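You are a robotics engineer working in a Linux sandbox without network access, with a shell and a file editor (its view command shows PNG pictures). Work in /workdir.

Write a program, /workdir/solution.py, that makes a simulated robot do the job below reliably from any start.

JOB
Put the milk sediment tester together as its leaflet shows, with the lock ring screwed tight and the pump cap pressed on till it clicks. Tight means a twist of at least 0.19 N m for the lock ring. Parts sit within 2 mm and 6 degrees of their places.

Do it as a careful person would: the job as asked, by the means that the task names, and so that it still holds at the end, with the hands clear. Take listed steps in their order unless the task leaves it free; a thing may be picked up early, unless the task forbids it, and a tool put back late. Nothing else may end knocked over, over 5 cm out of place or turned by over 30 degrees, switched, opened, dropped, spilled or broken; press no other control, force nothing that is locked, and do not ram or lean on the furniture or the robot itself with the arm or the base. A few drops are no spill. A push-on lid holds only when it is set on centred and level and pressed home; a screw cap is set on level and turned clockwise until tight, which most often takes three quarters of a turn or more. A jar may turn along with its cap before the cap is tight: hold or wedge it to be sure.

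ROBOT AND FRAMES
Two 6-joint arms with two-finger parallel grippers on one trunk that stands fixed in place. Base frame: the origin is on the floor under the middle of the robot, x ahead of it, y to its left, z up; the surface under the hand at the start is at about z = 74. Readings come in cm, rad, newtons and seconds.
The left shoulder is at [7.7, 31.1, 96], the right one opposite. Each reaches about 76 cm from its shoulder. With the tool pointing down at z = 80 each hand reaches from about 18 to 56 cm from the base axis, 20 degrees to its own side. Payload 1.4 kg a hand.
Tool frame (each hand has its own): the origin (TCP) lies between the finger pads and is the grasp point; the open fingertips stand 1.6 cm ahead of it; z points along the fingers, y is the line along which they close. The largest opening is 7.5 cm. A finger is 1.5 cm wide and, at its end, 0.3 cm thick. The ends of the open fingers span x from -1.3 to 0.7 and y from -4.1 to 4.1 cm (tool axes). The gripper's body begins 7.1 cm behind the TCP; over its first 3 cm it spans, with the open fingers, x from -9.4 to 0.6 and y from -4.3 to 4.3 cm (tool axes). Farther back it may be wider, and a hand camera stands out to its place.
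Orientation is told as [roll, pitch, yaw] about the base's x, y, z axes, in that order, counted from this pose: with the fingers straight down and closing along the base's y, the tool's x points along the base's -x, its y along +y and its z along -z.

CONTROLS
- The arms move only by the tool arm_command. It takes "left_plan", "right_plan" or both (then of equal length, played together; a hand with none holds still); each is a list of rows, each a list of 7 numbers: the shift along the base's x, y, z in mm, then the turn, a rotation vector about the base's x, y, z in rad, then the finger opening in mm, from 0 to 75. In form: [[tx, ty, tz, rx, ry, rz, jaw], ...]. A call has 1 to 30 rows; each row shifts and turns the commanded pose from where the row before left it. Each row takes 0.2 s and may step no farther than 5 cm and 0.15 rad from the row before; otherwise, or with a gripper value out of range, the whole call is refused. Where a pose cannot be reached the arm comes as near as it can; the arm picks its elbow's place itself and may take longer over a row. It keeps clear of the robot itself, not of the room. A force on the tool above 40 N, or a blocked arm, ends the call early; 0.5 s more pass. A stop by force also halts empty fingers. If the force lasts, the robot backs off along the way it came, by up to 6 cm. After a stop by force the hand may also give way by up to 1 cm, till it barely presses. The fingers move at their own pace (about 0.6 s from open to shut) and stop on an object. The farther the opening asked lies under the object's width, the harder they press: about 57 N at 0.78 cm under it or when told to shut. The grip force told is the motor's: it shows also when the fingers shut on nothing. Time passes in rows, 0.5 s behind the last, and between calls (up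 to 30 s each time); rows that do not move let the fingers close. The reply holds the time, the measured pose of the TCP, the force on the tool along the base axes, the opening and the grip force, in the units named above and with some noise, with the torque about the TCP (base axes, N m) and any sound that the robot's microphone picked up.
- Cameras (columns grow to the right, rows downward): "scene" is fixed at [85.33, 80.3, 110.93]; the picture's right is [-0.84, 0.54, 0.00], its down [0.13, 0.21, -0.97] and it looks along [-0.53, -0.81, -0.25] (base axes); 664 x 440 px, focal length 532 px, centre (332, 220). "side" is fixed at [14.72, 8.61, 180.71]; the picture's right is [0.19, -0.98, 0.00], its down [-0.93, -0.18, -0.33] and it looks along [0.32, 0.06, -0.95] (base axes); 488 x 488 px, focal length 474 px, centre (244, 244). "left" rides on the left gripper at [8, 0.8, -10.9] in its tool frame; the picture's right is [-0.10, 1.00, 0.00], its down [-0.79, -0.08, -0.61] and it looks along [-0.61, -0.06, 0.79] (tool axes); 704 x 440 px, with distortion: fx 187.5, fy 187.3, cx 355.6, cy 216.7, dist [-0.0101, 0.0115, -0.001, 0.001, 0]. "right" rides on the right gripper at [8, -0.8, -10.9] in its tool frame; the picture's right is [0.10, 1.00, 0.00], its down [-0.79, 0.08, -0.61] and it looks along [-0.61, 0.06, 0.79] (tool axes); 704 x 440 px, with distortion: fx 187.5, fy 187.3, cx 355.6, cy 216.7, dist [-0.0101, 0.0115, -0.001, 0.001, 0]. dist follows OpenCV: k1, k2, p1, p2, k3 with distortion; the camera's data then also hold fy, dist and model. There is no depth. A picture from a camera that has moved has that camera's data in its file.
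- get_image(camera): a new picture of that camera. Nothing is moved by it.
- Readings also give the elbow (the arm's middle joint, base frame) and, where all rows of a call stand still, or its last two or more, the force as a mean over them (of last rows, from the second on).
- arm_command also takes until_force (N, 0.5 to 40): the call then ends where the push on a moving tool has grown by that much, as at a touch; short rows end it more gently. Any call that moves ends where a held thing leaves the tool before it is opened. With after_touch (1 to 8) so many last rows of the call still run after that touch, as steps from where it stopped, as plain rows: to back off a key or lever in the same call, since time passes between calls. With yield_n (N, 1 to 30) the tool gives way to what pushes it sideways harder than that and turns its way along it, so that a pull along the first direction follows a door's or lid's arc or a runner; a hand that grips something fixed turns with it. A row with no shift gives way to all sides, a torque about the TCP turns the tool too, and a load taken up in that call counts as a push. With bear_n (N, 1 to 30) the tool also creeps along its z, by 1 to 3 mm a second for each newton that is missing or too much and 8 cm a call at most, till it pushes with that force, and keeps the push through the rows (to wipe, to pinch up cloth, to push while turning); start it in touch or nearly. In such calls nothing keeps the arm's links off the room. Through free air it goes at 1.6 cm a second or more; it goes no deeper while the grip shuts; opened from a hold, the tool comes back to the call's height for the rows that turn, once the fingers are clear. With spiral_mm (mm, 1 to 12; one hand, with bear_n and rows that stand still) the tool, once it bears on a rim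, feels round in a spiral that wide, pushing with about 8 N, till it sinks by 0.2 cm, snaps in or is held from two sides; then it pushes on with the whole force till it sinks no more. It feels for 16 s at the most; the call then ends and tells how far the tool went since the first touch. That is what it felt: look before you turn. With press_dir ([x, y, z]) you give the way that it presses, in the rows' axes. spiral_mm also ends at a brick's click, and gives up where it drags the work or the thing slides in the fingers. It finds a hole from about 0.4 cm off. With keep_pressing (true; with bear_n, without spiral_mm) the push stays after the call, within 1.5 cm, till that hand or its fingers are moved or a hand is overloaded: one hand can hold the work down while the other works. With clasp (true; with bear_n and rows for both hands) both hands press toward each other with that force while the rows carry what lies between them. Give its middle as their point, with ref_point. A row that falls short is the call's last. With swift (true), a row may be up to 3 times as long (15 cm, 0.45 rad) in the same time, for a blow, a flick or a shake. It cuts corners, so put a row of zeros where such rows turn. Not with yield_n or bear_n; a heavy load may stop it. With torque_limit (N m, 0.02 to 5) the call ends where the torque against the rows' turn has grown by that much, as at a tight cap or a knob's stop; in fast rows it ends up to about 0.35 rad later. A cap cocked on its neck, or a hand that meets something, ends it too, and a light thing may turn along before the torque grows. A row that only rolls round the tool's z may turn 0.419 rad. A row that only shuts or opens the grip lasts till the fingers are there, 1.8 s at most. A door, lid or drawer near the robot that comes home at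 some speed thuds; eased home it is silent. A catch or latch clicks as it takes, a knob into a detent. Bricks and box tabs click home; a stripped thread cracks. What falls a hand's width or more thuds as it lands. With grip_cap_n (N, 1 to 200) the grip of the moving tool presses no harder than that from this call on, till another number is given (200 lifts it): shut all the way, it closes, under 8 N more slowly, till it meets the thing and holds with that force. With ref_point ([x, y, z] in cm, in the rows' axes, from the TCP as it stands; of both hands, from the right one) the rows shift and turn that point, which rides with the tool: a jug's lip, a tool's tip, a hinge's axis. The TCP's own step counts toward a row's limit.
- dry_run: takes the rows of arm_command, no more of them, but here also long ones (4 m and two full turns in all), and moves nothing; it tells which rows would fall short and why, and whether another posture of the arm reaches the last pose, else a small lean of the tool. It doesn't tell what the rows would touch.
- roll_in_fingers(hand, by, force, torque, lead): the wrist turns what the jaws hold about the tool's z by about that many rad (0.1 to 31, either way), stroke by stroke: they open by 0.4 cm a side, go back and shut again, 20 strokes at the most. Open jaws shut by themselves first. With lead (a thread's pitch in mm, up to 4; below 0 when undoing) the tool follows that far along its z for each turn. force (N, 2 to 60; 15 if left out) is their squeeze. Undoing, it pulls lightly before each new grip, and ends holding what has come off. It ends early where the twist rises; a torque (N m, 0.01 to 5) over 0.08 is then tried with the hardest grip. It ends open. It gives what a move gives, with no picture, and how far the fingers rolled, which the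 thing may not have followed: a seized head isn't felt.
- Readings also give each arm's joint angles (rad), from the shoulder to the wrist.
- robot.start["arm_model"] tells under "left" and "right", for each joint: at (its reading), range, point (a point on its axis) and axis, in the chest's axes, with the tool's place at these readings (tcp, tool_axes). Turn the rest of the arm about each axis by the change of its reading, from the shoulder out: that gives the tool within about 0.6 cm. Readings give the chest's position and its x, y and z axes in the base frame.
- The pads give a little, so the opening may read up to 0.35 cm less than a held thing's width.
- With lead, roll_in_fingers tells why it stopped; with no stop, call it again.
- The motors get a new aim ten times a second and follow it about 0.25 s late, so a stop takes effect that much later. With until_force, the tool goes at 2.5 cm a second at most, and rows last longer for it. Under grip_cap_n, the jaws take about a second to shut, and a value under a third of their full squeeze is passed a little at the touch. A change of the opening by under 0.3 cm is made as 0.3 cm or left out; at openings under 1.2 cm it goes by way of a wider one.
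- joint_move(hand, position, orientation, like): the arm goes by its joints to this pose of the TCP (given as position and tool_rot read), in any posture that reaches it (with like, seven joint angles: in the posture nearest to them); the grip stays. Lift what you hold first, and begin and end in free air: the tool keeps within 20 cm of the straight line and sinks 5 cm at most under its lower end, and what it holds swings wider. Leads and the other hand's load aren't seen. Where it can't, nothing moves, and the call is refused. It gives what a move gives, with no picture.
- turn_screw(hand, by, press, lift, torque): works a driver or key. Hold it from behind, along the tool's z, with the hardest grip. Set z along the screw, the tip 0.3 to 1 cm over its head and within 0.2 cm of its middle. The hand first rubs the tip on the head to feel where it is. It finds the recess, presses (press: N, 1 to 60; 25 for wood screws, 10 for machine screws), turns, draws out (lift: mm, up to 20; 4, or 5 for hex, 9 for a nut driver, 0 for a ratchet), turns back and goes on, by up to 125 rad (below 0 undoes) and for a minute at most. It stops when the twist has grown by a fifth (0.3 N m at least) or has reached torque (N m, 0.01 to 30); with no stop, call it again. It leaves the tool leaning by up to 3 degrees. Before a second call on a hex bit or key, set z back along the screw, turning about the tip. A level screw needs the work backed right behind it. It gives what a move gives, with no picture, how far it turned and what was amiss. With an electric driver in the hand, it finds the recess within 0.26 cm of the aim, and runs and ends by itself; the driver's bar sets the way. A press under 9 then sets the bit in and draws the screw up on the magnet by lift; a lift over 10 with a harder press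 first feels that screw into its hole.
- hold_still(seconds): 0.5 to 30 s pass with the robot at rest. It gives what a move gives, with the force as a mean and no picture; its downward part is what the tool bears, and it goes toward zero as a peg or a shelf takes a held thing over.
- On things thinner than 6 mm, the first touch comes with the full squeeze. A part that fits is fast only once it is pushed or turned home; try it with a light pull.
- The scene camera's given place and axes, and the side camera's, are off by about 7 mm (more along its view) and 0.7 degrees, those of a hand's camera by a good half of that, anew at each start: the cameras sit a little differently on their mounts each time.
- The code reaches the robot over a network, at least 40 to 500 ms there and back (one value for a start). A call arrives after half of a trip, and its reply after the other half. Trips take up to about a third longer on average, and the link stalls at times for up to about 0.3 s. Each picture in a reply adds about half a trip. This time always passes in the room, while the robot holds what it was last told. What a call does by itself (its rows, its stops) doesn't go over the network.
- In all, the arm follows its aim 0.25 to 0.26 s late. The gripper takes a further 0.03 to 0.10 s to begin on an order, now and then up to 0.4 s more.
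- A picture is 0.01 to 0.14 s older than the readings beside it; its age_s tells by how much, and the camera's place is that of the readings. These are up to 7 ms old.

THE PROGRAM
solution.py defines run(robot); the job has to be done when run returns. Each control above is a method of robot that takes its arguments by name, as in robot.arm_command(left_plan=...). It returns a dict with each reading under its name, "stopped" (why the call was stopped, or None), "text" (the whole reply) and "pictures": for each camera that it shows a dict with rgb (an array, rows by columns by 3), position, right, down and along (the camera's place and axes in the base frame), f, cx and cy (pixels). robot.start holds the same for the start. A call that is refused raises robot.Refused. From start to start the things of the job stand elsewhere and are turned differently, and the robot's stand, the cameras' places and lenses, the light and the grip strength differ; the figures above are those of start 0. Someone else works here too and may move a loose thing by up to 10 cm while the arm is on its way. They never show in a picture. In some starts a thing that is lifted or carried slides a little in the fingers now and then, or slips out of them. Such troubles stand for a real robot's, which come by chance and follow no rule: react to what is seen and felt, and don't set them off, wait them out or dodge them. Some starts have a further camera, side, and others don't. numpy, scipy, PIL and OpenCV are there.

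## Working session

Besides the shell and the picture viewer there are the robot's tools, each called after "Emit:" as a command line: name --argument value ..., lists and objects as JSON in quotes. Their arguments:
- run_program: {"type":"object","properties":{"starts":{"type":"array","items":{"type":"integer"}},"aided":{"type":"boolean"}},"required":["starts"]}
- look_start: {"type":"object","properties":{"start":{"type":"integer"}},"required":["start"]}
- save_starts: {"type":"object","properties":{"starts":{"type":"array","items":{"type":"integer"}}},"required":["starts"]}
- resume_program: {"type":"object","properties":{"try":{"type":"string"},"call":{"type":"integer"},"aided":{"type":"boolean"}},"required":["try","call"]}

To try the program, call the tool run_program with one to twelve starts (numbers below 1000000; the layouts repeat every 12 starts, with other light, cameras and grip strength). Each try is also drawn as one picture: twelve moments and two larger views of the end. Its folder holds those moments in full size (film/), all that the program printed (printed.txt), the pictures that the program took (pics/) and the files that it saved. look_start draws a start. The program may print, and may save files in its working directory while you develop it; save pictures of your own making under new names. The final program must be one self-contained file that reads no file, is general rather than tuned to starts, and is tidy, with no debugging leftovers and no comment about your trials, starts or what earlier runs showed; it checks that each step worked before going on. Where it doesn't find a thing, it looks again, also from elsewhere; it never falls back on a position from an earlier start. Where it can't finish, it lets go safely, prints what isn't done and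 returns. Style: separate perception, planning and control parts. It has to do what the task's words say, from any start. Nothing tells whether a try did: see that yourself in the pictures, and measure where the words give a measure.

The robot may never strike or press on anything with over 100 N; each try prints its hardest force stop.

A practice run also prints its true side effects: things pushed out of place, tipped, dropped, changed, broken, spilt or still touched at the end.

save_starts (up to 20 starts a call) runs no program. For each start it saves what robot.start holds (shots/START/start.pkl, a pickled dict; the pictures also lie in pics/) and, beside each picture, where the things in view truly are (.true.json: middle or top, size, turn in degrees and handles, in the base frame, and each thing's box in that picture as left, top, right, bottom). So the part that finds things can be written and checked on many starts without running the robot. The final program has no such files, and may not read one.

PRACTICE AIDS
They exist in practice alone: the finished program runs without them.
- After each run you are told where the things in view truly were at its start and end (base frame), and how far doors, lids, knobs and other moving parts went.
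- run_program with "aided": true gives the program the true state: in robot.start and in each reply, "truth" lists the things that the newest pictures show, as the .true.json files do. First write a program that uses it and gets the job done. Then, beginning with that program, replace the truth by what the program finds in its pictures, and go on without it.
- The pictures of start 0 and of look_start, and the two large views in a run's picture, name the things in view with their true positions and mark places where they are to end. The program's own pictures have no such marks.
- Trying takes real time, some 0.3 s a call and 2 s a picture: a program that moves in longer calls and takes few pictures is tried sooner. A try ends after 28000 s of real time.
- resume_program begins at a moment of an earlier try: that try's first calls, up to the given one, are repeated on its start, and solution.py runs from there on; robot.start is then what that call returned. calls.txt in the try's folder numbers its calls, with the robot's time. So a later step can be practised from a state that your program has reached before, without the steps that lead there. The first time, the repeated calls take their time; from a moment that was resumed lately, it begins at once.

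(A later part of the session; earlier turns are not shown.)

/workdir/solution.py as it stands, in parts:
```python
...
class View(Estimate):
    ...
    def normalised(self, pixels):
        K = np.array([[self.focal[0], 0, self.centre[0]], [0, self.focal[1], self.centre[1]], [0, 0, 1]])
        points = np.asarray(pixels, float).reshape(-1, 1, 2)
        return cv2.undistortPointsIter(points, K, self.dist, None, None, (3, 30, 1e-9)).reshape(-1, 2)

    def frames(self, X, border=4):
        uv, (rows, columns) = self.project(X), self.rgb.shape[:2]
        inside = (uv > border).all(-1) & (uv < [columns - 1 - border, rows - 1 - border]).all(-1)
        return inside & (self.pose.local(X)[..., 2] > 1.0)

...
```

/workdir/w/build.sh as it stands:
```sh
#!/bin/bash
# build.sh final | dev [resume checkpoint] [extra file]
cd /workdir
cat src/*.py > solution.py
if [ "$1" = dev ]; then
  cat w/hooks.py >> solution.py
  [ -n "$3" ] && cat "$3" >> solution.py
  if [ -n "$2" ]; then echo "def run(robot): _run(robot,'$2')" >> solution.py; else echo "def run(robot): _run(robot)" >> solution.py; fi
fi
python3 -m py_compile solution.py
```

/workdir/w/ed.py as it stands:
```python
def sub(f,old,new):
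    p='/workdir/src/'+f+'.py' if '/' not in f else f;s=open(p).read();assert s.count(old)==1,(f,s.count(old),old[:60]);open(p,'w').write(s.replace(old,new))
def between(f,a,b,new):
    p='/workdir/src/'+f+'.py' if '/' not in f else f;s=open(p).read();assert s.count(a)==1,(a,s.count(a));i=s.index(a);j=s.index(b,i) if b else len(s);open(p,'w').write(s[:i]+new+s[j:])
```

Emit:
run_program --starts '[288,289,290,291,292,293,295,296,297,298,299,278]' --aided true

```text
start 288: the program ran to its end; ended at 1145 s after 691 calls; force stops 0; side effects: none; picture: runs/064_start288/film.png
truly, at the start (base frame, cm): drain insert middle [59.2, 19.8, 75.1], turned -151.0 degrees; sieve disc middle [59.4, 9.6, 76.7], turned -125.0 degrees; seal ring middle [42.6, 3.3, 74.7], turned -149.0 degrees; filter pad middle [55.0, 14.6, 76.4], turned -140.0 degrees; tester barrel middle [34.6, -6.0, 79.0], turned -52.0 degrees; lock ring middle [38.8, -29.3, 76.2], turned -174.0 degrees; pump cap middle [50.0, -15.2, 76.4], turned -169.0 degrees; clamp knob middle [16.6, -27.2, 75.1], turned -135.0 degrees; stand cover middle [20.9, -43.5, 75.5], turned -135.0 degrees
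truly, at the end (base frame, cm): drain insert middle [50.9, -1.4, 80.9], turned 169.0 degrees; sieve disc middle [50.9, -1.4, 82.2], turned -155.0 degrees; seal ring middle [50.9, -1.4, 82.8], turned -166.0 degrees; filter pad middle [50.9, -1.4, 82.9], turned -177.0 degrees; tester barrel middle [51.0, -1.4, 88.1], turned -44.0 degrees; lock ring middle [50.9, -1.4, 82.3], turned -159.0 degrees; pump cap middle [51.0, -1.4, 96.0], turned -127.0 degrees; clamp knob middle [16.6, -27.2, 75.1], turned -135.0 degrees; stand cover middle [20.9, -43.5, 75.5], turned -135.0 degrees; leaflet middle [33.1, -61.4, 87.3], turned -135.0 degrees
[691] The tester is assembled.
[691] TRUE off drai [1 1 0] siev [1 1 0] seal [1 1 0] filt [1 1 0] test [2 1 0] lock [1 1 0] pump [ 2  1 -1]
[691] END real 983s cpu 151s stack 7

start 289: the program ran to its end; ended at 1384 s after 828 calls; force stops 0; side effects: none; picture: runs/064_start289/film.png
truly, at the start (base frame, cm): drain insert middle [59.1, -1.9, 75.1], turned -39.0 degrees; sieve disc middle [47.6, 3.7, 76.1], turned -89.0 degrees; seal ring middle [52.9, 21.4, 74.7], turned 105.0 degrees; filter pad middle [43.5, 3.3, 76.4], turned -90.0 degrees; tester barrel middle [49.5, -38.9, 79.0], turned -114.0 degrees; lock ring middle [38.6, -16.5, 76.2], turned 27.0 degrees; pump cap middle [51.9, -27.7, 76.4], turned -38.0 degrees; test sample middle [39.0, 41.0, 78.0], turned -90.0 degrees; test sample middle [39.0, 48.5, 78.0], turned -90.0 degrees; test sample middle [39.0, 33.5, 78.0], turned -90.0 degrees; test sample middle [46.5, 41.0, 78.0], turned -90.0 degrees; test sample middle [46.5, 48.5, 78.0], turned -90.0 degrees; test sample middle [46.5, 33.5, 78.0], turned -90.0 degrees; rubber stopper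 middle [37.8, -60.5, 75.9], turned -90.0 degrees; test sample middle [54.0, 48.5, 78.0], turned -90.0 degrees; test sample middle [54.0, 33.5, 78.0], turned -90.0 degrees
truly, at the end (base frame, cm): drain insert middle [52.0, -10.1, 80.9], turned -25.0 degrees; sieve disc middle [51.9, -10.0, 82.2], turned -105.0 degrees; seal ring middle [51.9, -10.0, 82.8], turned 85.0 degrees; filter pad middle [51.9, -10.0, 82.9], turned -85.0 degrees; tester barrel middle [51.9, -10.0, 88.1], turned -70.0 degrees; lock ring middle [52.0, -10.0, 82.3], turned 28.0 degrees; pump cap middle [51.9, -10.0, 96.0], turned -158.0 degrees; test sample middle [39.0, 33.5, 78.0], turned -90.0 degrees; test sample middle [39.0, 41.0, 78.0], turned -90.0 degrees; test sample middle [46.5, 33.5, 78.0], turned -90.0 degrees; test sample middle [39.0, 48.5, 78.0], turned -90.0 degrees; test sample middle [46.5, 41.0, 78.0], turned -90.0 degrees; test sample middle [46.5, 48.5, 78.0], turned -90.0 degrees; test sample middle [54.0, 33.5, 78.0], turned -90.0 degrees; clamp knob middle [46.0, -52.5, 75.1], turned -90.0 degrees; test sample middle [54.0, 48.5, 78.0], turned -90.0 degrees
[164] sieve disc: it is off centre
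[291] seal ring: it is off centre
[828] The tester is assembled.
[828] TRUE off drai [ 0 -1  0] siev [-1  0  0] seal [-1  0  0] filt [-1  0  0] test [-1  0  0] lock [0 0 0] pump [-1  0 -1]
[828] END real 1025s cpu 145s stack 7

start 290: the program ran to its end; ended at 1131 s after 708 calls; force stops 0; side effects: none; picture: runs/064_start290/film.png
truly, at the start (base frame, cm): drain insert middle [39.5, 20.2, 75.1], turned 50.0 degrees; sieve disc middle [51.7, 9.2, 76.4], turned -86.0 degrees; seal ring middle [58.5, -15.0, 74.7], turned 59.0 degrees; filter pad middle [43.0, 9.0, 76.4], turned -90.0 degrees; tester barrel middle [40.0, -34.9, 79.0], turned -14.0 degrees; lock ring middle [49.2, -28.5, 76.2], turned -124.0 degrees; pump cap middle [42.0, -12.7, 76.4], turned -128.0 degrees; test sample middle [39.0, 38.5, 78.0], turned -90.0 degrees; test sample middle [39.0, 46.0, 78.0], turned -90.0 degrees; test sample middle [39.0, 53.5, 78.0], turned -90.0 degrees; test sample middle [46.5, 38.5, 78.0], turned -90.0 degrees; test sample middle [46.5, 46.0, 78.0], turned -90.0 degrees; test sample middle [46.5, 53.5, 78.0], turned -90.0 degrees; test sample middle [54.0, 38.5, 78.0], turned -90.0 degrees; test sample middle [54.0, 53.5, 78.0], turned -90.0 degrees; test sample middle [61.5, 46.0, 78.0], turned -90.0 degrees
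truly, at the end (base frame, cm): drain insert middle [52.0, -4.9, 80.9], turned 11.0 degrees; sieve disc middle [52.0, -4.9, 82.2], turned -124.0 degrees; seal ring middle [52.0, -4.9, 82.8], turned 110.0 degrees; filter pad middle [52.0, -4.9, 82.9], turned -89.0 degrees; tester barrel middle [52.0, -5.0, 88.1], turned 36.0 degrees; lock ring middle [52.0, -5.0, 82.3], turned -89.0 degrees; pump cap middle [52.0, -5.0, 96.0], turned 146.0 degrees; test sample middle [39.0, 38.5, 78.0], turned -90.0 degrees; test sample middle [39.0, 46.0, 78.0], turned -90.0 degrees; test sample middle [46.5, 38.5, 78.0], turned -90.0 degrees; test sample middle [46.5, 46.0, 78.0], turned -90.0 degrees; test sample middle [39.0, 53.5, 78.0], turned -90.0 degrees; test sample middle [54.0, 38.5, 78.0], turned -90.0 degrees; clamp knob middle [46.0, -47.5, 75.1], turned -90.0 degrees; rubber stopper middle [37.8, -55.5, 75.9], turned -90.0 degrees; test sample middle [46.5, 53.5, 78.0], turned -90.0 degrees
[708] The tester is assembled.
[708] TRUE off drai [0 1 0] siev [0 1 0] seal [0 1 0] filt [0 1 0] test [0 0 0] lock [0 0 0] pump [ 0  0 -1]
[708] END real 1076s cpu 192s stack 7

start 291: the program ran to its end; ended at 1168 s after 687 calls; force stops 0; side effects: none; picture: runs/064_start291/film.png
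truly, at the start (base frame, cm): drain insert middle [52.8, -18.9, 75.1], turned -74.0 degrees; sieve disc middle [54.4, 8.6, 76.7], turned -86.0 degrees; seal ring middle [55.0, 19.7, 74.7], turned -30.0 degrees; filter pad middle [49.1, 9.1, 76.4], turned -86.0 degrees; tester barrel middle [43.0, -13.4, 79.0], turned -11.0 degrees; lock ring middle [42.9, -33.4, 76.2], turned 9.0 degrees; pump cap middle [62.0, -24.2, 76.4], turned -130.0 degrees; test sample middle [44.0, 46.0, 78.0], turned -90.0 degrees; test sample middle [44.0, 38.5, 78.0], turned -90.0 degrees; test sample middle [44.0, 53.5, 78.0], turned -90.0 degrees; rubber stopper middle [42.8, -55.5, 75.9], turned -90.0 degrees; rubber stopper middle [42.8, -61.5, 75.9], turned -90.0 degrees; test sample middle [51.5, 46.0, 78.0], turned -90.0 degrees; test sample middle [51.5, 38.5, 78.0], turned -90.0 degrees; rubber stopper middle [48.0, -55.5, 75.9], turned -90.0 degrees; test sample middle [51.5, 53.5, 78.0], turned -90.0 degrees
truly, at the end (base frame, cm): drain insert middle [57.1, -5.0, 80.9], turned -43.0 degrees; sieve disc middle [57.1, -4.9, 82.2], turned -95.0 degrees; seal ring middle [57.0, -4.9, 82.8], turned -64.0 degrees; filter pad middle [57.1, -4.9, 82.9], turned -79.0 degrees; tester barrel middle [56.9, -4.9, 88.1], turned 7.0 degrees; lock ring middle [57.0, -5.0, 82.3], turned 66.0 degrees; pump cap middle [56.9, -4.9, 96.0], turned -122.0 degrees; test sample middle [44.0, 38.5, 78.0], turned -90.0 degrees; test sample middle [44.0, 46.0, 78.0], turned -90.0 degrees; test sample middle [51.5, 38.5, 78.0], turned -90.0 degrees; test sample middle [44.0, 53.5, 78.0], turned -90.0 degrees; test sample middle [51.5, 46.0, 78.0], turned -90.0 degrees; rubber stopper middle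 [42.8, -55.5, 75.9], turned -90.0 degrees; clamp knob middle [51.0, -47.5, 75.1], turned -90.0 degrees; test sample middle [59.0, 38.5, 78.0], turned -90.0 degrees; test sample middle [51.5, 53.5, 78.0], turned -90.0 degrees
[288] filter pad: it is off centre
[687] The tester is assembled.
[687] TRUE off drai [1 0 0] siev [1 1 0] seal [0 1 0] filt [1 1 0] test [-1  1  0] lock [0 0 0] pump [-1  1 -1]
[687] END real 945s cpu 134s stack 7

start 292: the program ran to its end; ended at 1386 s after 727 calls; force stops 0; side effects: none; picture: runs/064_start292/film.png
truly, at the start (base frame, cm): drain insert middle [47.5, 17.7, 75.1], turned 166.0 degrees; sieve disc middle [50.2, 4.2, 76.7], turned -97.0 degrees; seal ring middle [41.1, -5.5, 74.7], turned -24.0 degrees; filter pad middle [43.0, 4.0, 76.4], turned -90.0 degrees; tester barrel middle [43.6, -15.8, 79.0], turned 2.0 degrees; lock ring middle [49.7, -35.6, 76.2], turned -146.0 degrees; pump cap middle [62.6, -6.9, 76.4], turned 169.0 degrees; test sample middle [39.0, 33.5, 78.0], turned -90.0 degrees; test sample middle [46.5, 33.5, 78.0], turned -90.0 degrees; test sample middle [39.0, 41.0, 78.0], turned -90.0 degrees; test sample middle [54.0, 33.5, 78.0], turned -90.0 degrees; test sample middle [46.5, 41.0, 78.0], turned -90.0 degrees; test sample middle [39.0, 48.5, 78.0], turned -90.0 degrees; test sample middle [46.5, 48.5, 78.0], turned -90.0 degrees
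truly, at the end (base frame, cm): drain insert middle [52.1, -10.0, 80.9], turned 135.0 degrees; sieve disc middle [52.0, -10.0, 82.2], turned -102.0 degrees; seal ring middle [51.9, -10.0, 82.8], turned -25.0 degrees; filter pad middle [52.0, -10.1, 82.9], turned -91.0 degrees; tester barrel middle [51.9, -10.1, 88.1], turned -4.0 degrees; lock ring middle [52.0, -10.0, 82.3], turned -124.0 degrees; pump cap middle [51.9, -10.1, 96.0], turned -155.0 degrees; test sample middle [39.0, 33.5, 78.0], turned -90.0 degrees; test sample middle [39.0, 41.0, 78.0], turned -90.0 degrees; test sample middle [46.5, 33.5, 78.0], turned -90.0 degrees; test sample middle [39.0, 48.5, 78.0], turned -90.0 degrees; test sample middle [46.5, 41.0, 78.0], turned -90.0 degrees; test sample middle [46.5, 48.5, 78.0], turned -90.0 degrees; test sample middle [54.0, 33.5, 78.0], turned -90.0 degrees; clamp knob middle [46.0, -52.5, 75.1], turned -90.0 degrees; test sample middle [54.0, 48.5, 78.0], turned -90.0 degrees
[357] lock ring: it slipped out of the fingers
[648] pump cap: it lies otherwise than it seemed
[727] The tester is assembled.
[727] TRUE off drai [1 0 0] siev [0 0 0] seal [-1  0  0] filt [ 0 -1  0] test [-1 -1  0] lock [0 0 0] pump [-1 -1 -1]
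[727] END real 1001s cpu 142s stack 7

start 293: the program ran to its end; ended at 1036 s after 655 calls; force stops 0; side effects: none; picture: runs/064_start293/film.png
truly, at the start (base frame, cm): drain insert middle [61.4, -13.3, 75.1], turned 22.0 degrees; sieve disc middle [50.4, 4.3, 76.7], turned -92.0 degrees; seal ring middle [53.7, 13.7, 74.7], turned 133.0 degrees; filter pad middle [42.8, 4.2, 76.4], turned -89.0 degrees; tester barrel middle [54.9, -35.5, 79.0], turned -140.0 degrees; lock ring middle [39.8, -15.3, 76.2], turned 7.0 degrees; pump cap middle [44.7, -28.2, 76.4], turned 99.0 degrees; test sample middle [39.0, 41.0, 78.0], turned -90.0 degrees; test sample middle [39.0, 33.5, 78.0], turned -90.0 degrees; test sample middle [39.0, 48.5, 78.0], turned -90.0 degrees; test sample middle [46.5, 41.0, 78.0], turned -90.0 degrees; test sample middle [46.5, 33.5, 78.0], turned -90.0 degrees; test sample middle [46.5, 48.5, 78.0], turned -90.0 degrees; test sample middle [54.0, 33.5, 78.0], turned -90.0 degrees; test sample middle [54.0, 48.5, 78.0], turned -90.0 degrees; clamp knob middle [46.0, -52.5, 75.1], turned -90.0 degrees
truly, at the end (base frame, cm): drain insert middle [52.0, -10.0, 80.9], turned -21.0 degrees; sieve disc middle [52.0, -9.9, 82.2], turned -93.0 degrees; seal ring middle [52.0, -10.0, 82.8], turned 99.0 degrees; filter pad middle [51.9, -10.0, 82.9], turned -90.0 degrees; tester barrel middle [51.9, -10.0, 88.1], turned -104.0 degrees; lock ring middle [52.0, -10.0, 82.3], turned -3.0 degrees; pump cap middle [51.9, -10.0, 96.0], turned -148.0 degrees; test sample middle [39.0, 33.5, 78.0], turned -90.0 degrees; test sample middle [39.0, 41.0, 78.0], turned -90.0 degrees; test sample middle [46.5, 33.5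, 78.0], turned -90.0 degrees; test sample middle [39.0, 48.5, 78.0], turned -90.0 degrees; test sample middle [46.5, 41.0, 78.0], turned -90.0 degrees; test sample middle [46.5, 48.5, 78.0], turned -90.0 degrees; test sample middle [54.0, 33.5, 78.0], turned -90.0 degrees; clamp knob middle [46.0, -52.5, 75.1], turned -90.0 degrees; test sample middle [54.0, 48.5, 78.0], turned -90.0 degrees
[655] The tester is assembled.
[655] TRUE off drai [0 0 0] siev [0 1 0] seal [0 0 0] filt [-1  0  0] test [-1  0  0] lock [0 0 0] pump [-1  0 -1]
[655] END real 890s cpu 123s stack 7

start 295: the program ran to its end; ended at 1094 s after 727 calls; force stops 0; side effects: none; picture: runs/064_start295/film.png
truly, at the start (base frame, cm): drain insert middle [54.2, 19.1, 75.1], turned -3.0 degrees; sieve disc middle [50.7, 4.2, 76.7], turned -88.0 degrees; seal ring middle [40.9, -7.3, 74.7], turned -163.0 degrees; filter pad middle [43.0, 4.0, 76.4], turned -90.0 degrees; tester barrel middle [36.4, -18.1, 79.0], turned 41.0 degrees; lock ring middle [62.0, -3.9, 76.2], turned 150.0 degrees; pump cap middle [52.3, -30.8, 76.4], turned 1.0 degrees; test sample middle [39.0, 41.0, 78.0], turned -90.0 degrees; test sample middle [39.0, 48.5, 78.0], turned -90.0 degrees; test sample middle [39.0, 33.5, 78.0], turned -90.0 degrees; test sample middle [46.5, 41.0, 78.0], turned -90.0 degrees; test sample middle [46.5, 48.5, 78.0], turned -90.0 degrees; test sample middle [46.5, 33.5, 78.0], turned -90.0 degrees; test sample middle [54.0, 48.5, 78.0], turned -90.0 degrees; test sample middle [54.0, 33.5, 78.0], turned -90.0 degrees; test sample middle [61.5, 41.0, 78.0], turned -90.0 degrees
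truly, at the end (base frame, cm): drain insert middle [52.0, -9.9, 80.9], turned -42.0 degrees; sieve disc middle [51.9, -9.9, 82.2], turned -85.0 degrees; seal ring middle [51.9, -9.9, 82.8], turned -161.0 degrees; filter pad middle [51.9, -9.9, 82.9], turned -89.0 degrees; tester barrel middle [51.9, -10.0, 88.1], turned 56.0 degrees; lock ring middle [52.0, -10.0, 82.3], turned 155.0 degrees; pump cap middle [51.9, -10.0, 96.0], turned -130.0 degrees; test sample middle [39.0, 33.5, 78.0], turned -90.0 degrees; test sample middle [39.0, 41.0, 78.0], turned -90.0 degrees; test sample middle [46.5, 33.5, 78.0], turned -90.0 degrees; test sample middle [39.0, 48.5, 78.0], turned -90.0 degrees; test sample middle [46.5, 41.0, 78.0], turned -90.0 degrees; test sample middle [46.5, 48.5, 78.0], turned -90.0 degrees; test sample middle [54.0, 33.5, 78.0], turned -90.0 degrees; clamp knob middle [46.0, -52.5, 75.1], turned -90.0 degrees; test sample middle [54.0, 48.5, 78.0], turned -90.0 degrees
[727] The tester is assembled.
[727] TRUE off drai [0 1 0] siev [-1  1  0] seal [-1  1  0] filt [-1  1  0] test [-1  0  0] lock [0 0 0] pump [-1  0 -1]
[727] END real 944s cpu 136s stack 7

start 296: the program ran to its end; ended at 1118 s after 744 calls; force stops 0; side effects: none; picture: runs/064_start296/film.png
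truly, at the start (base frame, cm): drain insert middle [46.4, 14.6, 75.1], turned -171.0 degrees; sieve disc middle [57.5, 8.6, 76.0], turned -93.0 degrees; seal ring middle [53.9, 15.3, 74.7], turned 147.0 degrees; filter pad middle [48.0, 9.0, 76.4], turned -90.0 degrees; tester barrel middle [47.4, -5.2, 79.0], turned 106.0 degrees; lock ring middle [46.3, -13.9, 76.2], turned -82.0 degrees; pump cap middle [45.8, -31.1, 76.4], turned 130.0 degrees; test sample middle [44.0, 46.0, 78.0], turned -90.0 degrees; test sample middle [44.0, 38.5, 78.0], turned -90.0 degrees; test sample middle [44.0, 53.5, 78.0], turned -90.0 degrees; test sample middle [51.5, 46.0, 78.0], turned -90.0 degrees; test sample middle [51.5, 38.5, 78.0], turned -90.0 degrees; test sample middle [51.5, 53.5, 78.0], turned -90.0 degrees; test sample middle [59.0, 38.5, 78.0], turned -90.0 degrees; test sample middle [59.0, 53.5, 78.0], turned -90.0 degrees; test sample middle [66.5, 46.0, 78.0], turned -90.0 degrees
truly, at the end (base frame, cm): drain insert middle [57.0, -5.0, 80.9], turned 165.0 degrees; sieve disc middle [57.0, -5.0, 82.2], turned -118.0 degrees; seal ring middle [57.0, -5.0, 82.8], turned 126.0 degrees; filter pad middle [57.1, -5.0, 82.9], turned -87.0 degrees; tester barrel middle [56.9, -5.0, 88.1], turned 116.0 degrees; lock ring middle [57.0, -5.0, 82.3], turned -57.0 degrees; pump cap middle [56.9, -5.0, 96.0], turned -138.0 degrees; test sample middle [44.0, 38.5, 78.0], turned -90.0 degrees; test sample middle [44.0, 46.0, 78.0], turned -90.0 degrees; test sample middle [51.5, 38.5, 78.0], turned -90.0 degrees; test sample middle [44.0, 53.5, 78.0], turned -90.0 degrees; test sample middle [51.5, 46.0, 78.0], turned -90.0 degrees; rubber stopper middle [42.8,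 -55.5, 75.9], turned -90.0 degrees; clamp knob middle [51.0, -47.5, 75.1], turned -90.0 degrees; test sample middle [59.0, 38.5, 78.0], turned -90.0 degrees; test sample middle [51.5, 53.5, 78.0], turned -90.0 degrees
[744] The tester is assembled.
[744] TRUE off drai [0 0 0] siev [0 0 0] seal [0 0 0] filt [1 0 0] test [-1  0  0] lock [0 0 0] pump [-1  0 -1]
[744] END real 1059s cpu 181s stack 7

start 297: the program ran to its end; ended at 1066 s after 717 calls; force stops 0; side effects: none; picture: runs/064_start297/film.png
truly, at the start (base frame, cm): drain insert middle [36.9, -2.2, 75.1], turned -60.0 degrees; sieve disc middle [49.4, 14.0, 76.7], turned -89.0 degrees; seal ring middle [61.4, -5.9, 74.7], turned 1.0 degrees; filter pad middle [43.1, 14.2, 76.4], turned -96.0 degrees; tester barrel middle [52.6, -10.0, 79.0], turned -137.0 degrees; lock ring middle [42.5, -12.0, 76.2], turned -120.0 degrees; pump cap middle [48.6, -22.4, 76.4], turned -105.0 degrees; test sample middle [39.0, 43.5, 78.0], turned -90.0 degrees; test sample middle [39.0, 51.0, 78.0], turned -90.0 degrees; test sample middle [39.0, 58.5, 78.0], turned -90.0 degrees; test sample middle [46.5, 43.5, 78.0], turned -90.0 degrees; test sample middle [46.5, 51.0, 78.0], turned -90.0 degrees; test sample middle [46.5, 58.5, 78.0], turned -90.0 degrees; test sample middle [54.0, 43.5, 78.0], turned -90.0 degrees; test sample middle [54.0, 58.5, 78.0], turned -90.0 degrees; test sample middle [61.5, 51.0, 78.0], turned -90.0 degrees
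truly, at the end (base frame, cm): drain insert middle [52.0, 0.0, 80.9], turned -57.0 degrees; sieve disc middle [52.0, -0.1, 82.2], turned -109.0 degrees; seal ring middle [52.0, -0.1, 82.8], turned 46.0 degrees; filter pad middle [52.0, 0.0, 82.9], turned -102.0 degrees; tester barrel middle [51.9, 0.0, 88.1], turned -142.0 degrees; lock ring middle [52.0, 0.0, 82.3], turned -120.0 degrees; pump cap middle [51.9, 0.0, 96.0], turned -132.0 degrees; test sample middle [39.0, 43.5, 78.0], turned -90.0 degrees; test sample middle [46.5, 43.5, 78.0], turned -90.0 degrees; test sample middle [39.0, 51.0, 78.0], turned -90.0 degrees; rubber stopper middle [37.8, -50.5, 75.9], turned -90.0 degrees; clamp knob middle [46.0, -42.5, 75.1], turned -90.0 degrees; rubber stopper middle [43.0, -50.5, 75.9], turned -90.0 degrees; test sample middle [46.5, 51.0, 78.0], turned -90.0 degrees; rubber stopper middle [37.8, -56.5, 75.9], turned -90.0 degrees; test sample middle [54.0, 43.5, 78.0], turned -90.0 degrees
[717] The tester is assembled.
[717] TRUE off drai [0 0 0] siev [ 0 -1  0] seal [ 0 -1  0] filt [0 0 0] test [-1  0  0] lock [0 0 0] pump [-1  0 -1]
[717] END real 1000s cpu 154s stack 7

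start 298: the program ran to its end; ended at 1074 s after 684 calls; force stops 0; side effects: none; picture: runs/064_start298/film.png
truly, at the start (base frame, cm): drain insert middle [32.7, 7.0, 75.1], turned -16.0 degrees; sieve disc middle [48.3, 13.7, 76.4], turned -85.0 degrees; seal ring middle [42.6, 31.8, 74.7], turned -100.0 degrees; filter pad middle [43.0, 14.0, 76.4], turned -90.0 degrees; tester barrel middle [62.8, 13.9, 79.0], turned 79.0 degrees; lock ring middle [56.4, -24.2, 76.2], turned -19.0 degrees; pump cap middle [39.4, -19.6, 76.4], turned -70.0 degrees; test sample middle [39.0, 43.5, 78.0], turned -90.0 degrees; test sample middle [46.5, 43.5, 78.0], turned -90.0 degrees; test sample middle [39.0, 51.0, 78.0], turned -90.0 degrees; test sample middle [54.0, 43.5, 78.0], turned -90.0 degrees; test sample middle [46.5, 51.0, 78.0], turned -90.0 degrees; test sample middle [39.0, 58.5, 78.0], turned -90.0 degrees; test sample middle [46.5, 58.5, 78.0], turned -90.0 degrees
truly, at the end (base frame, cm): drain insert middle [52.0, 0.0, 80.9], turned -12.0 degrees; sieve disc middle [52.1, 0.1, 82.2], turned 160.0 degrees; seal ring middle [52.0, 0.0, 82.8], turned -146.0 degrees; filter pad middle [52.1, 0.1, 82.9], turned -109.0 degrees; tester barrel middle [52.0, 0.0, 88.1], turned 54.0 degrees; lock ring middle [52.0, 0.0, 82.3], turned 8.0 degrees; pump cap middle [52.0, 0.0, 96.0], turned -131.0 degrees; test sample middle [39.0, 43.5, 78.0], turned -90.0 degrees; test sample middle [46.5, 43.5, 78.0], turned -90.0 degrees; test sample middle [39.0, 51.0, 78.0], turned -90.0 degrees; rubber stopper middle [37.8, -50.5, 75.9], turned -90.0 degrees; clamp knob middle [46.0, -42.5, 75.1], turned -90.0 degrees; rubber stopper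 middle [43.0, -50.5, 75.9], turned -90.0 degrees; test sample middle [46.5, 51.0, 78.0], turned -90.0 degrees; test sample middle [54.0, 43.5, 78.0], turned -90.0 degrees; rubber stopper middle [37.8, -56.5, 75.9], turned -90.0 degrees
[684] The tester is assembled.
[684] TRUE off drai [0 0 0] siev [1 1 0] seal [0 0 0] filt [1 1 0] test [0 0 0] lock [0 0 0] pump [ 0  0 -1]
[684] END real 905s cpu 125s stack 7

start 299: the program ran to its end; ended at 1138 s after 747 calls; force stops 0; side effects: none; picture: runs/064_start299/film.png
truly, at the start (base frame, cm): drain insert middle [44.4, -13.7, 75.1], turned -4.0 degrees; sieve disc middle [48.3, 4.4, 76.4], turned -99.0 degrees; seal ring middle [45.6, 16.2, 74.7], turned -143.0 degrees; filter pad middle [43.0, 4.0, 76.4], turned -90.0 degrees; tester barrel middle [32.7, -16.6, 79.0], turned -69.0 degrees; lock ring middle [64.5, 0.3, 76.2], turned -144.0 degrees; pump cap middle [60.5, -15.4, 76.4], turned -94.0 degrees; test sample middle [39.0, 41.0, 78.0], turned -90.0 degrees; test sample middle [39.0, 48.5, 78.0], turned -90.0 degrees; test sample middle [39.0, 33.5, 78.0], turned -90.0 degrees; test sample middle [46.5, 41.0, 78.0], turned -90.0 degrees; test sample middle [46.5, 48.5, 78.0], turned -90.0 degrees; test sample middle [46.5, 33.5, 78.0], turned -90.0 degrees; test sample middle [54.0, 48.5, 78.0], turned -90.0 degrees; test sample middle [54.0, 33.5, 78.0], turned -90.0 degrees; test sample middle [61.5, 41.0, 78.0], turned -90.0 degrees
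truly, at the end (base frame, cm): drain insert middle [52.0, -10.0, 80.9], turned -7.0 degrees; sieve disc middle [52.0, -10.0, 82.2], turned 160.0 degrees; seal ring middle [52.0, -10.0, 82.8], turned -158.0 degrees; filter pad middle [52.1, -10.0, 82.9], turned -95.0 degrees; tester barrel middle [51.9, -10.0, 88.1], turned -64.0 degrees; lock ring middle [52.0, -10.0, 82.3], turned -154.0 degrees; pump cap middle [51.9, -10.0, 96.0], turned -162.0 degrees; test sample middle [39.0, 33.5, 78.0], turned -90.0 degrees; test sample middle [39.0, 41.0, 78.0], turned -90.0 degrees; test sample middle [46.5, 33.5, 78.0], turned -90.0 degrees; test sample middle [39.0, 48.5, 78.0], turned -90.0 degrees; test sample middle [46.5, 41.0, 78.0], turned -90.0 degrees; test sample middle [46.5, 48.5, 78.0], turned -90.0 degrees; test sample middle [54.0, 33.5, 78.0], turned -90.0 degrees; clamp knob middle [46.0, -52.5, 75.1], turned -90.0 degrees; test sample middle [54.0, 48.5, 78.0], turned -90.0 degrees
[747] The tester is assembled.
[747] TRUE off drai [0 0 0] siev [0 0 0] seal [0 0 0] filt [1 0 0] test [-1  0  0] lock [0 0 0] pump [-1  0 -1]
[747] END real 982s cpu 144s stack 7

start 278: the program ran to its end; ended at 993 s after 641 calls; force stops 0; side effects: none; picture: runs/064_start278/film.png
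truly, at the start (base frame, cm): drain insert middle [39.5, 20.2, 75.1], turned 50.0 degrees; sieve disc middle [51.7, 9.2, 76.4], turned -86.0 degrees; seal ring middle [58.5, -15.0, 74.7], turned 59.0 degrees; filter pad middle [43.0, 9.0, 76.4], turned -90.0 degrees; tester barrel middle [40.0, -34.9, 79.0], turned -14.0 degrees; lock ring middle [49.2, -28.5, 76.2], turned -124.0 degrees; pump cap middle [42.0, -12.7, 76.4], turned -128.0 degrees; test sample middle [39.0, 38.5, 78.0], turned -90.0 degrees; test sample middle [39.0, 46.0, 78.0], turned -90.0 degrees; test sample middle [39.0, 53.5, 78.0], turned -90.0 degrees; test sample middle [46.5, 38.5, 78.0], turned -90.0 degrees; test sample middle [46.5, 46.0, 78.0], turned -90.0 degrees; test sample middle [46.5, 53.5, 78.0], turned -90.0 degrees; test sample middle [54.0, 38.5, 78.0], turned -90.0 degrees; test sample middle [54.0, 53.5, 78.0], turned -90.0 degrees; clamp knob middle [46.0, -47.5, 75.1], turned -90.0 degrees
truly, at the end (base frame, cm): drain insert middle [52.1, -5.0, 80.9], turned 27.0 degrees; sieve disc middle [52.1, -5.0, 82.2], turned -113.0 degrees; seal ring middle [52.1, -5.0, 82.8], turned 49.0 degrees; filter pad middle [52.0, -5.0, 82.9], turned -100.0 degrees; tester barrel middle [52.0, -4.9, 88.1], turned 36.0 degrees; lock ring middle [52.0, -5.0, 82.3], turned -87.0 degrees; pump cap middle [52.0, -4.9, 96.0], turned 145.0 degrees; test sample middle [39.0, 38.5, 78.0], turned -90.0 degrees; test sample middle [39.0, 46.0, 78.0], turned -90.0 degrees; test sample middle [46.5, 38.5, 78.0], turned -90.0 degrees; test sample middle [46.5, 46.0, 78.0], turned -90.0 degrees; test sample middle [39.0, 53.5, 78.0], turned -90.0 degrees; clamp knob middle [46.0, -47.5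, 75.1], turned -90.0 degrees; test sample middle [54.0, 38.5, 78.0], turned -90.0 degrees; rubber stopper middle [37.8, -55.5, 75.9], turned -90.0 degrees; test sample middle [46.5, 53.5, 78.0], turned -90.0 degrees
[641] The tester is assembled.
[641] TRUE off drai [1 0 0] siev [1 0 0] seal [1 0 0] filt [0 0 0] test [0 1 0] lock [0 0 0] pump [ 0  1 -1]
[641] END real 965s cpu 154s stack 7
```

```bash
cd /workdir; w/build.sh final; cp -r src w/src_064; cp solution.py w/fallback_064.py; wc solution.py; grep -n -i -E "truth|open\(|pickle|debug|trial run|start [0-9]|layout|imwrite|todo" solution.py; python3 - <<'EOF'
import ast,re,collections
s=open('/workdir/solution.py').read();t=ast.parse(s)
words=collections.Counter(re.findall(r'[A-Za-z_]\w*',s))
defs=[n.name for n in ast.walk(t) if isinstance(n,(ast.FunctionDef,ast.ClassDef))]
names=[x.id for n in ast.walk(t) if isinstance(n,ast.Assign) for tg in n.targets for x in ast.walk(tg) if isinstance(x,ast.Name)]
attrs=[x.attr for n in ast.walk(t) if isinstance(n,ast.Assign) for tg in n.targets for x in ast.walk(tg) if isinstance(x,ast.Attribute)]
print('once:',sorted({d for d in defs+names+attrs if words[d]<2}))
print('longest',sorted(map(len,s.splitlines()))[-8:])
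EOF
cat src/g_control.py
```

```text
  2575  15840 128729 solution.py
once: ['__getitem__', '__len__', '__matmul__', 'normalised']
longest [141, 144, 144, 145, 146, 147, 148, 148]


# ======================================================================================
# Control: the robot's hands
# ======================================================================================

STILL = np.zeros(6)


class Link:
    """The line to the robot. It keeps the latest readings and what has been heard."""

    def __init__(self, robot):
        self.robot, self.readings, self.sounds = robot, robot.start, []

    def call(self, name, **arguments):
        try:
            reply = getattr(self.robot, name)(**arguments)
        except self.robot.Refused as refusal:
            raise Failure(f"the robot refused {name}: {refusal}") from None
        self.sounds += [line for line in reply["text"].splitlines() if line.startswith("heard")]
        if "left_position" in reply:
            self.readings = reply
        return reply

    def rest(self, seconds=0.5):
        self.call("hold_still", seconds=seconds)

    def tool(self, name):
        roll, pitch, yaw = self.readings[name + "_tool_rot"]
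        return Pose(self.readings[name + "_position"], tool_axes(yaw, -pitch, roll))


def paced(arm, curve, speed):
    """Joint angles for the rows of a move along a curve that starts and ends gently; speed is in cm a row."""
    curve = np.vstack([np.linspace(a, b, 6, endpoint=False) for a, b in zip(curve, curve[1:])] + [curve[-1]])
    tools = arm.forward(curve)
    steps = np.array([tools[k + 1].minus(tools[k]) for k in range(len(curve) - 1)])
    effort = np.maximum(norm(steps[:, :3], axis=1) / speed, norm(steps[:, 3:], axis=1) / min(0.11, 0.06 * speed))
    effort = np.r_[0, np.cumsum(effort + 1e-9)]
    n = int(np.ceil(effort[-1])) + (2 if effort[-1] > 2 else 0)
    pace = np.minimum(np.minimum(np.arange(n) + 1, n - np.arange(n)), 3)
    at = np.r_[0, np.cumsum(pace)] / pace.sum() * effort[-1]
    return np.stack([np.interp(at, effort, joint) for joint in curve.T], 1)


class Hand:
    """One arm with its gripper and camera. Poses are true ones; joints are as the robot reads them."""
    BACKLASH = deg([0.18, 0, 0, 0, 0.2, 0])  # how far a link trails its motor
    SLIM = 1.5  # the opening at which idle fingers are least in the way

    def __init__(self, link, name):
        start = link.readings
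        self.link, self.name, self.side = link, name, 1 if name == "left" else -1
        self.arm = Arm(start["arm_model"][name], np.array(start["chest position"]))
        self.first_shot = start["pictures"][name], link.tool(name), self.opening
        self.stated_mount = link.tool(name).inverse @ View(start["pictures"][name]).pose
        self.errors = ArmErrors(self.arm, self.stated_mount)
        self.jaw, self.slack, self.asked = 7.5, np.zeros(6), np.zeros(3)
        self.motors, self.heeded = self.arm.inverse(link.tool(name)), start
        self.other = self.load = None
        self.tried = []  # poses that it has worked from on the present part; another attempt prefers others

    def reading(self, what):
        return np.array(self.link.readings[f"{self.name}_{what}"], float)

    @property
    def opening(self):
        return float(self.reading("opening"))

    def heed(self, tool):
        """Take in a new reading of the tool's pose."""
        motors = self.arm.inverse(tool)
        self.slack = (self.slack + motors - self.motors).clip(-self.BACKLASH, self.BACKLASH)
        self.motors, self.heeded = motors, self.link.readings

    @property
    def joints(self):
        if self.heeded is not self.link.readings:
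            self.heed(self.link.tool(self.name))
        return self.motors - self.slack

    @property
    def pose(self):
        return self.errors.tool(self.joints)

    @property
    def strain(self):
        """How far the command is ahead of the tool; only its changes mean something."""
        return self.asked - self.link.tool(self.name).p

    def picture(self):
        picture = self.link.call("get_image", camera=self.name)["pictures"][self.name]
        self.heed(self.link.tool(self.name))
        self.heed(View(picture).pose @ self.stated_mount.inverse)
        return picture

    def view(self, picture=None):
        other = Body(Gripper(self.other.opening), self.other.pose)
        return HandView(picture or self.picture(), self.errors, self.joints, Gripper(self.opening), [other])

    def calibrate_camera(self):
        self.set_jaw(self.SLIM)
        self.errors.mount = camera_mount([self.first_shot, (self.picture(), self.arm.forward(self.motors), self.opening)])

    def command(self, steps, **options):
        """Shift and turn the commanded pose by these steps. Gives the reason of a stop, if there is one."""
        self.asked = self.asked + np.sum(steps, 0)[:3]
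        rows = [[*(10 * step[:3]).tolist(), *step[3:].tolist(), 10 * self.jaw] for step in np.array(steps)]
        for k in range(0, len(rows), 30):
            stopped = self.link.call("arm_command", **{self.name + "_plan": rows[k:k + 30]}, **options)["stopped"]
            if stopped:
                return stopped

    def steps(self, curve, speed):
        poses = self.arm.forward(paced(self.arm, curve, speed))
        return [poses[k + 1].minus(poses[k]) for k in range(len(poses.p) - 1)]

    def run_free(self, steps):
        """Make a move on which nothing should stop the hand, and in which it should keep what it holds."""
        stopped = self.command([*steps, STILL, STILL])
        if self.load is not None and not self.holds(self.load):
            raise Failure("it slipped out of the fingers")
        if stopped:
            raise Failure(f"the {self.name} arm was stopped: {stopped}")

    def move(self, curve, speed=3.0):
        self.run_free(self.steps(np.vstack([self.joints, curve]), speed))

    def glide(self, goal, speed=1.0):
        """Move the tool to a pose in a straight line."""
        start = self.pose
        step = goal.minus(start)
        shares = np.linspace(0, 1, 2 + int(norm(step[:3]) / 2))[1:]
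        self.move([self.errors.readings_for(start.stepped(share * step)) for share in shares], speed)

    def settle(self, goal, tolerance):
        """Correct the command, against the joints' friction and sag, until the readings show the tool at the goal."""
        if norm(goal.p - self.pose.p) > 0.8 or norm(goal.minus(self.pose)[3:]) > 0.05:
            self.glide(goal)
        easy = self.strain
        for _ in range(10):
            miss = goal.minus(self.pose)
            askew = norm(miss[3:]) > 0.014
            if not askew and (np.abs(miss[:3]) < tolerance).all():
                return
            if norm(self.strain - easy) > 1.6:
                self.shift(easy - self.strain)
                raise Failure("something is in the hand's way")
            self.run_free([miss * np.repeat([0.85, askew], 3) / max(1, norm(miss[:3]), 10 * norm(miss[3:]))])
        if (self.strain - easy)[2] < -0.3:
            self.shift(easy - self.strain)

    def sink(self, point, rim, depth, play):
        """Lower a point of the tool to depth under the middle of a rim, in short steps that keep it in line.

        It gives up gently at whatever is in the way, and takes its weight off that again.
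        """
        start, easy, waits, bent = self.pose, self.strain, 0, False
        for _ in range(40):
            offset, lag = self.pose.apply(point) - rim, (easy - self.strain)[2]
            bent = norm(self.pose.minus(start)[3:]) > deg(1.4)  # the soft wrist is the first to give way
            if offset[2] < 0.04 - depth or lag > 0.75 or bent:
                break
            wait = 0 < offset[2] < 0.3 and norm(offset[:2]) > play and waits < 5
            down = 0 if wait else min(0.13 + 0.25 * abs(offset[2]), 0.6, offset[2] + depth + 0.06) + 0.3 * max(lag, 0)
            self.shift(np.r_[-0.65 * offset[:2], -down])
            waits += wait
            if (self.pose.apply(point) - rim)[2] < offset[2] - 0.1:
                easy = self.strain
        if bent or (easy - self.strain)[2] > 0.5:
            self.shift(easy - self.strain - 0.1 * UP)

    def lift(self, height):
        """Raise the tool straight up, by the readings: a centimetre of the command may go in overcoming friction."""
        goal = self.pose.p[2] + height
        for _ in range(5):
            if self.pose.p[2] < goal - 0.05:
                self.shift(UP * min(goal + 0.3 - self.pose.p[2], 0.8))

    def shift(self, step):
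        self.run_free([np.r_[step, 0, 0, 0]])

    def await_fingers(self):
        for _ in range(10):
            before = self.opening
            self.link.rest()
            if abs(self.opening - before) < 0.03:
                break

    def set_jaw(self, opening):
        opening = float(min(opening, 7.5))
        if abs(opening - self.jaw) > 0.01:
            options = {"grip_cap_n": 20} if opening < self.jaw else {}
            self.jaw = opening
            self.command([STILL] * 3, **options)
            self.await_fingers()

    def shut(self, force):
        self.jaw = 0.0
        self.command([STILL] * 5, grip_cap_n=force)
        self.await_fingers()

    def twist(self, axis_point):
        """The torque on the tool about an upright axis through this point, in N m."""
        lever = (self.pose.p - axis_point) / 100
        return (self.reading("ft_torque") + np.cross(lever, self.reading("wrist_force")))[2]

    def holds_by_tips(self, part):
        return part.overhang(self.opening) > 0.4

    def holds(self, part):
        return -0.8 < self.opening - part.grip.width < 0.35
```

```bash
cd /workdir; grep -n "normalised" src/*.py w/src_062/*.py; cat src/d_calib.py | sed -n 1,75p
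```

```text
src/c_percept.py:78:    def normalised(self, pixels):
w/src_062/c_percept.py:78:    def normalised(self, pixels):


# ======================================================================================
# Perception: landmarks, and the calibration of the arms by them
# ======================================================================================

class ArmErrors(Estimate):
    """How an arm truly stands, given its readings: offsets of the joints, the tool and the base, and sag."""
    size = 20
    USUAL = np.r_[np.zeros(6), 0.0007, 0.0002, 0.006, np.zeros(11)]
    SPREAD = np.r_[0.008, 0.006, 0.006, 0.05, 0.03, 0.05, 0.0005, 0.0006, 0.003, 0.004, 0.002, [0.08] * 3, [0.004] * 3, [0.25] * 3]
    PLAY = np.array([0.001, 0.0007, 0.0007, 0.001, 0.0012, 0.0012])  # what no calibration explains

    def __init__(self, arm, mount):
        self.arm, self.mount = arm, mount
        self.values = self.prior = self.USUAL
        self.information = np.diag(self.SPREAD ** -2.0)
        self.last_joints = self.last_play = np.zeros(6)
        home = Pose(arm.base + (25, 0, 96), TOOL_DOWN)  # here the readings are about right whatever the offsets
        self.base_shift = np.c_[-arm.jacobian(arm.inverse(home), home.p)[:3], np.zeros((3, 11)), np.eye(3)]

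    def error(self):
        return self.values - self.prior

    def step(self, delta):
        self.values = self.values + delta

    @property
    def tool_offset(self):
        return Pose(self.values[11:14], rot(self.values[14:17]))

    def bend(self, q, with_play=True):
        nearness = np.exp(-0.5 * (norm(q - self.last_joints, axis=-1, keepdims=True) / 0.3) ** 2) if with_play else 0
        return self.values[:6] + np.r_[0, self.values[6:11]] * self.arm.weight_torques(q) + nearness * self.last_play

    def tool(self, q, with_play=True):
        """The true pose of the tool at these joint readings."""
        return self.arm.forward(q + self.bend(q, with_play)).shifted(self.base_shift @ self.values) @ self.tool_offset

    def readings_for(self, pose):
        q = self.arm.inverse((pose @ self.tool_offset.inverse).shifted(-self.base_shift @ self.values))
        return q - self.bend(q - self.bend(q - self.values[:6]))

    def keep(self):
        """Make the present estimate the prior of the next."""
        self.prior, self.information = self.values, np.linalg.inv(self.covariance)

    def note_play(self, view):
        """Remember by how much a picture found the hand off its calibrated pose."""
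        tool = view.pose @ self.mount.inverse
        J = self.arm.jacobian(view.joints, tool.p) * np.repeat([1, 15], 3)[:, None]
        miss = tool.minus(self.tool(view.joints, False)) * np.repeat([1, 15], 3)
        self.last_joints, self.last_play = view.joints, np.linalg.solve(J.T @ J + 4 * np.eye(6), J.T @ miss)


class HandView(View):
    """A picture from a hand's camera, posed by the arm's readings. It ties the camera to the arm."""

    def __init__(self, picture, errors, joints, gripper, others):
        super().__init__(picture)
        self.errors, self.joints, self.gripper, self.others = errors, joints, gripper, others
        self.pose = errors.tool(joints) @ errors.mount

    def features(self):
        return features(self)

    @property
    def tool(self):
        return self.pose @ self.errors.mount.inverse

    @property
    def blockers(self):
        return [Body(self.gripper, self.tool), *self.others]
```

```bash
cd /workdir/w; python3 - <<'EOF'
from ed import *
between('c_percept','    def normalised(self','    def frames(self','')
EOF
which black ruff yapf autopep8; python3 -c "import black" ; python3 -c "import yapf"; cd ..; w/build.sh final; awk 'length>120' solution.py | wc -l;  awk 'length>130' solution.py | wc -l; for f in src/*.py; do awk -v f=$(basename $f) 'length>130{print f":"NR": "$0}' $f; done
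```

```text
77
27
b_models.py:260:     GRASP = np.array([(0, 0, 1, 1.6), (1, 0, 0, 0.6), (-0.77, 0, 0.64, 1.52), (0, 1, 0, 0.4), (0, -1, 0, 0.4)])  # planes round where they pinch
b_models.py:276:         self.pieces = [Convex((np.array(piece) + (0, h, 0)) * (1, side, 1)) for piece in ([*tip, *neck], [*neck, *root]) for side in (1, -1)]
b_models.py:277:         self.pieces += [Convex(box_corners((-9.4, -4.6, -9.5), (0.7, 4.6, -5.7))), Convex(box_corners((-7.3, -3, -22), (-1.5, 3, -9)))]
c_percept.py:156:             self.weight = self.weight * ~((cdist(uv, rival_uv) < 2.5) & (np.abs(across) < 1.1) & (np.abs(n @ rival_n.T) > 0.95)).any(1)
d_calib.py:11:     SPREAD = np.r_[0.008, 0.006, 0.006, 0.05, 0.03, 0.05, 0.0005, 0.0006, 0.003, 0.004, 0.002, [0.08] * 3, [0.004] * 3, [0.25] * 3]
e_find.py:75:         """At this pose in the tool's frame: the point of its axis that is most between the fingers, and how far it is out of them."""
e_find.py:113:             merits.append(score / count / self.clarity * (1 if self.shape is SIEVE else min(0.3 + 2.5 * colour, 1)))  # the sieve mirrors the room
e_find.py:137:         Part("drain insert", INSERT, 5.8, Grip(4.48, 8, 0.55, 1.35, 30, 0.3), [Gate(FOOT, NECK_TOP, 1.05)], WHITE, (1.6, 1.8), 0.57),
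e_find.py:141:         Part("tester barrel", BARREL, 9.1, Grip(3.7, 10, 0.9, 6, 45, 4.8), [Gate(SEAL, 1.4, 0.27, 0.1)], GLASSY, (1.8, 0.5), 0.46),
e_find.py:145:         Part("pump cap", CAP, 18.0, Grip(4.8, 15, 0.9, 0, 60, 6.0), [Gate(BARREL, 10, 0.95, 0.08)], RED, (1.5, 5.39), 0.62, spread_axes([90], 24)),
e_find.py:320:               *((spot, spread_axes([92], 72), lattice(3.25, 0.25, FLAT)) for spot in (*spots[:3], *hints) if hints and part.shape is BARREL),
e_state.py:79:             body.believe((5, 5, 0.02), (0.001, 0.001, 0.1), pose=Pose((*body.pose.p[:2], BENCH), axis_rot(2, heading_of(body.pose.R[:, 0]))))
e_state.py:102:             scores, counts = zip(*(Outline(view, body, self.things, 3.0).support(shifts) for body in (self.foot, self.tray, *self.stack)))
e_state.py:149:         found = part.matches(views, [before.turned(axis_rot(2, turn), part.middle) for turn in rolled], shifts, scene, (0.3, 0.01))
e_state.py:189:             found += part.matches(views, canted, lattice(1.5 + overhang, 0.15, tool.R.T[::2]), scene, freedom, count=6, admit=is_held)
e_state.py:228:             return in_sight([view], part, self.others(part)) > 0.9 and max(part.colour.likeness(view, X, shaded=True).mean() for X in probes) < 0.15
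e_state.py:230:         return [part for part in self.parts if part.pose is not None and part not in self.stack and part.shape is not SIEVE and is_missing(part)]
f_plan.py:24:     maybe_fitted = [Body(part.shape, place.seat_of(part)) for part in place.parts if part.pose is None and place.is_near_tester(part.last_seen)]
f_plan.py:30:     HAND = np.array([(-1, 0, -1, 4), (-3.5, 0, -6, 6), (-4.4, 0, -12, 5.5), (-4.4, 0, -17, 4.5), (2.5, 0, -11, 3), (8.5, 0, -11.8, 2.5)])
f_plan.py:154:     BALL_SKEWS = deg([0, 12, -12, 24, -24, 36, -36, 48, -48])  # of the line along which the fingers close, out of square with the axis
f_plan.py:198:         costs[kinds] = (awkwardness(space, tools, access(tools, rise)) + 4 * tools.R[:, 2, 1] ** 2).reshape(-1, len(self.AZIMUTHS))
f_plan.py:242:     picks = np.array([holds.rate(space, part.pose, 3) + blindness(space, part, part.pose @ holds.tools, place) for space in spaces])
f_plan.py:254:         useful = np.minimum(*(np.where(costs < costs.min() + 3, 0, np.inf) for costs in (picks.min(2), seats.min(2) + holds.costs)))
f_plan.py:325:     cost = 0.12 * distance + 2 * np.abs(elevation - deg(elevations[0])) + (1 - leeway / deg(15)).clip(min=0) ** 2 + 0.3 * (q[:, 4] - np.pi / 2) ** 2
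h_job.py:91:                 joints = plan_viewpoint(self.space(hand), probe, point + lattice(2, 2), self.place.things, [18, 22, 26, 32, 40], elevations)
h_job.py:220:         targets = self.place.foot.pose.apply([2.3 * level(k) + UP * z for k in range(6) for z in (part.seat, part.seat + rise - 2)])
h_job.py:221:         loose = [thing for thing in self.place.parts if thing is not part and thing not in self.place.stack and thing.pose is not None]which: no black in (/usr/local/sbin:/usr/local/bin:/usr/sbin:/usr/bin:/sbin:/bin)
which: no ruff in (/usr/local/sbin:/usr/local/bin:/usr/sbin:/usr/bin:/sbin:/bin)
which: no yapf in (/usr/local/sbin:/usr/local/bin:/usr/sbin:/usr/bin:/sbin:/bin)
which: no autopep8 in (/usr/local/sbin:/usr/local/bin:/usr/sbin:/usr/bin:/sbin:/bin)
Traceback (most recent call last):
  File "<string>", line 1, in <module>
    import black
ModuleNotFoundError: No module named 'black'
Traceback (most recent call last):
  File "<string>", line 1, in <module>
    import yapf
ModuleNotFoundError: No module named 'yapf'
```

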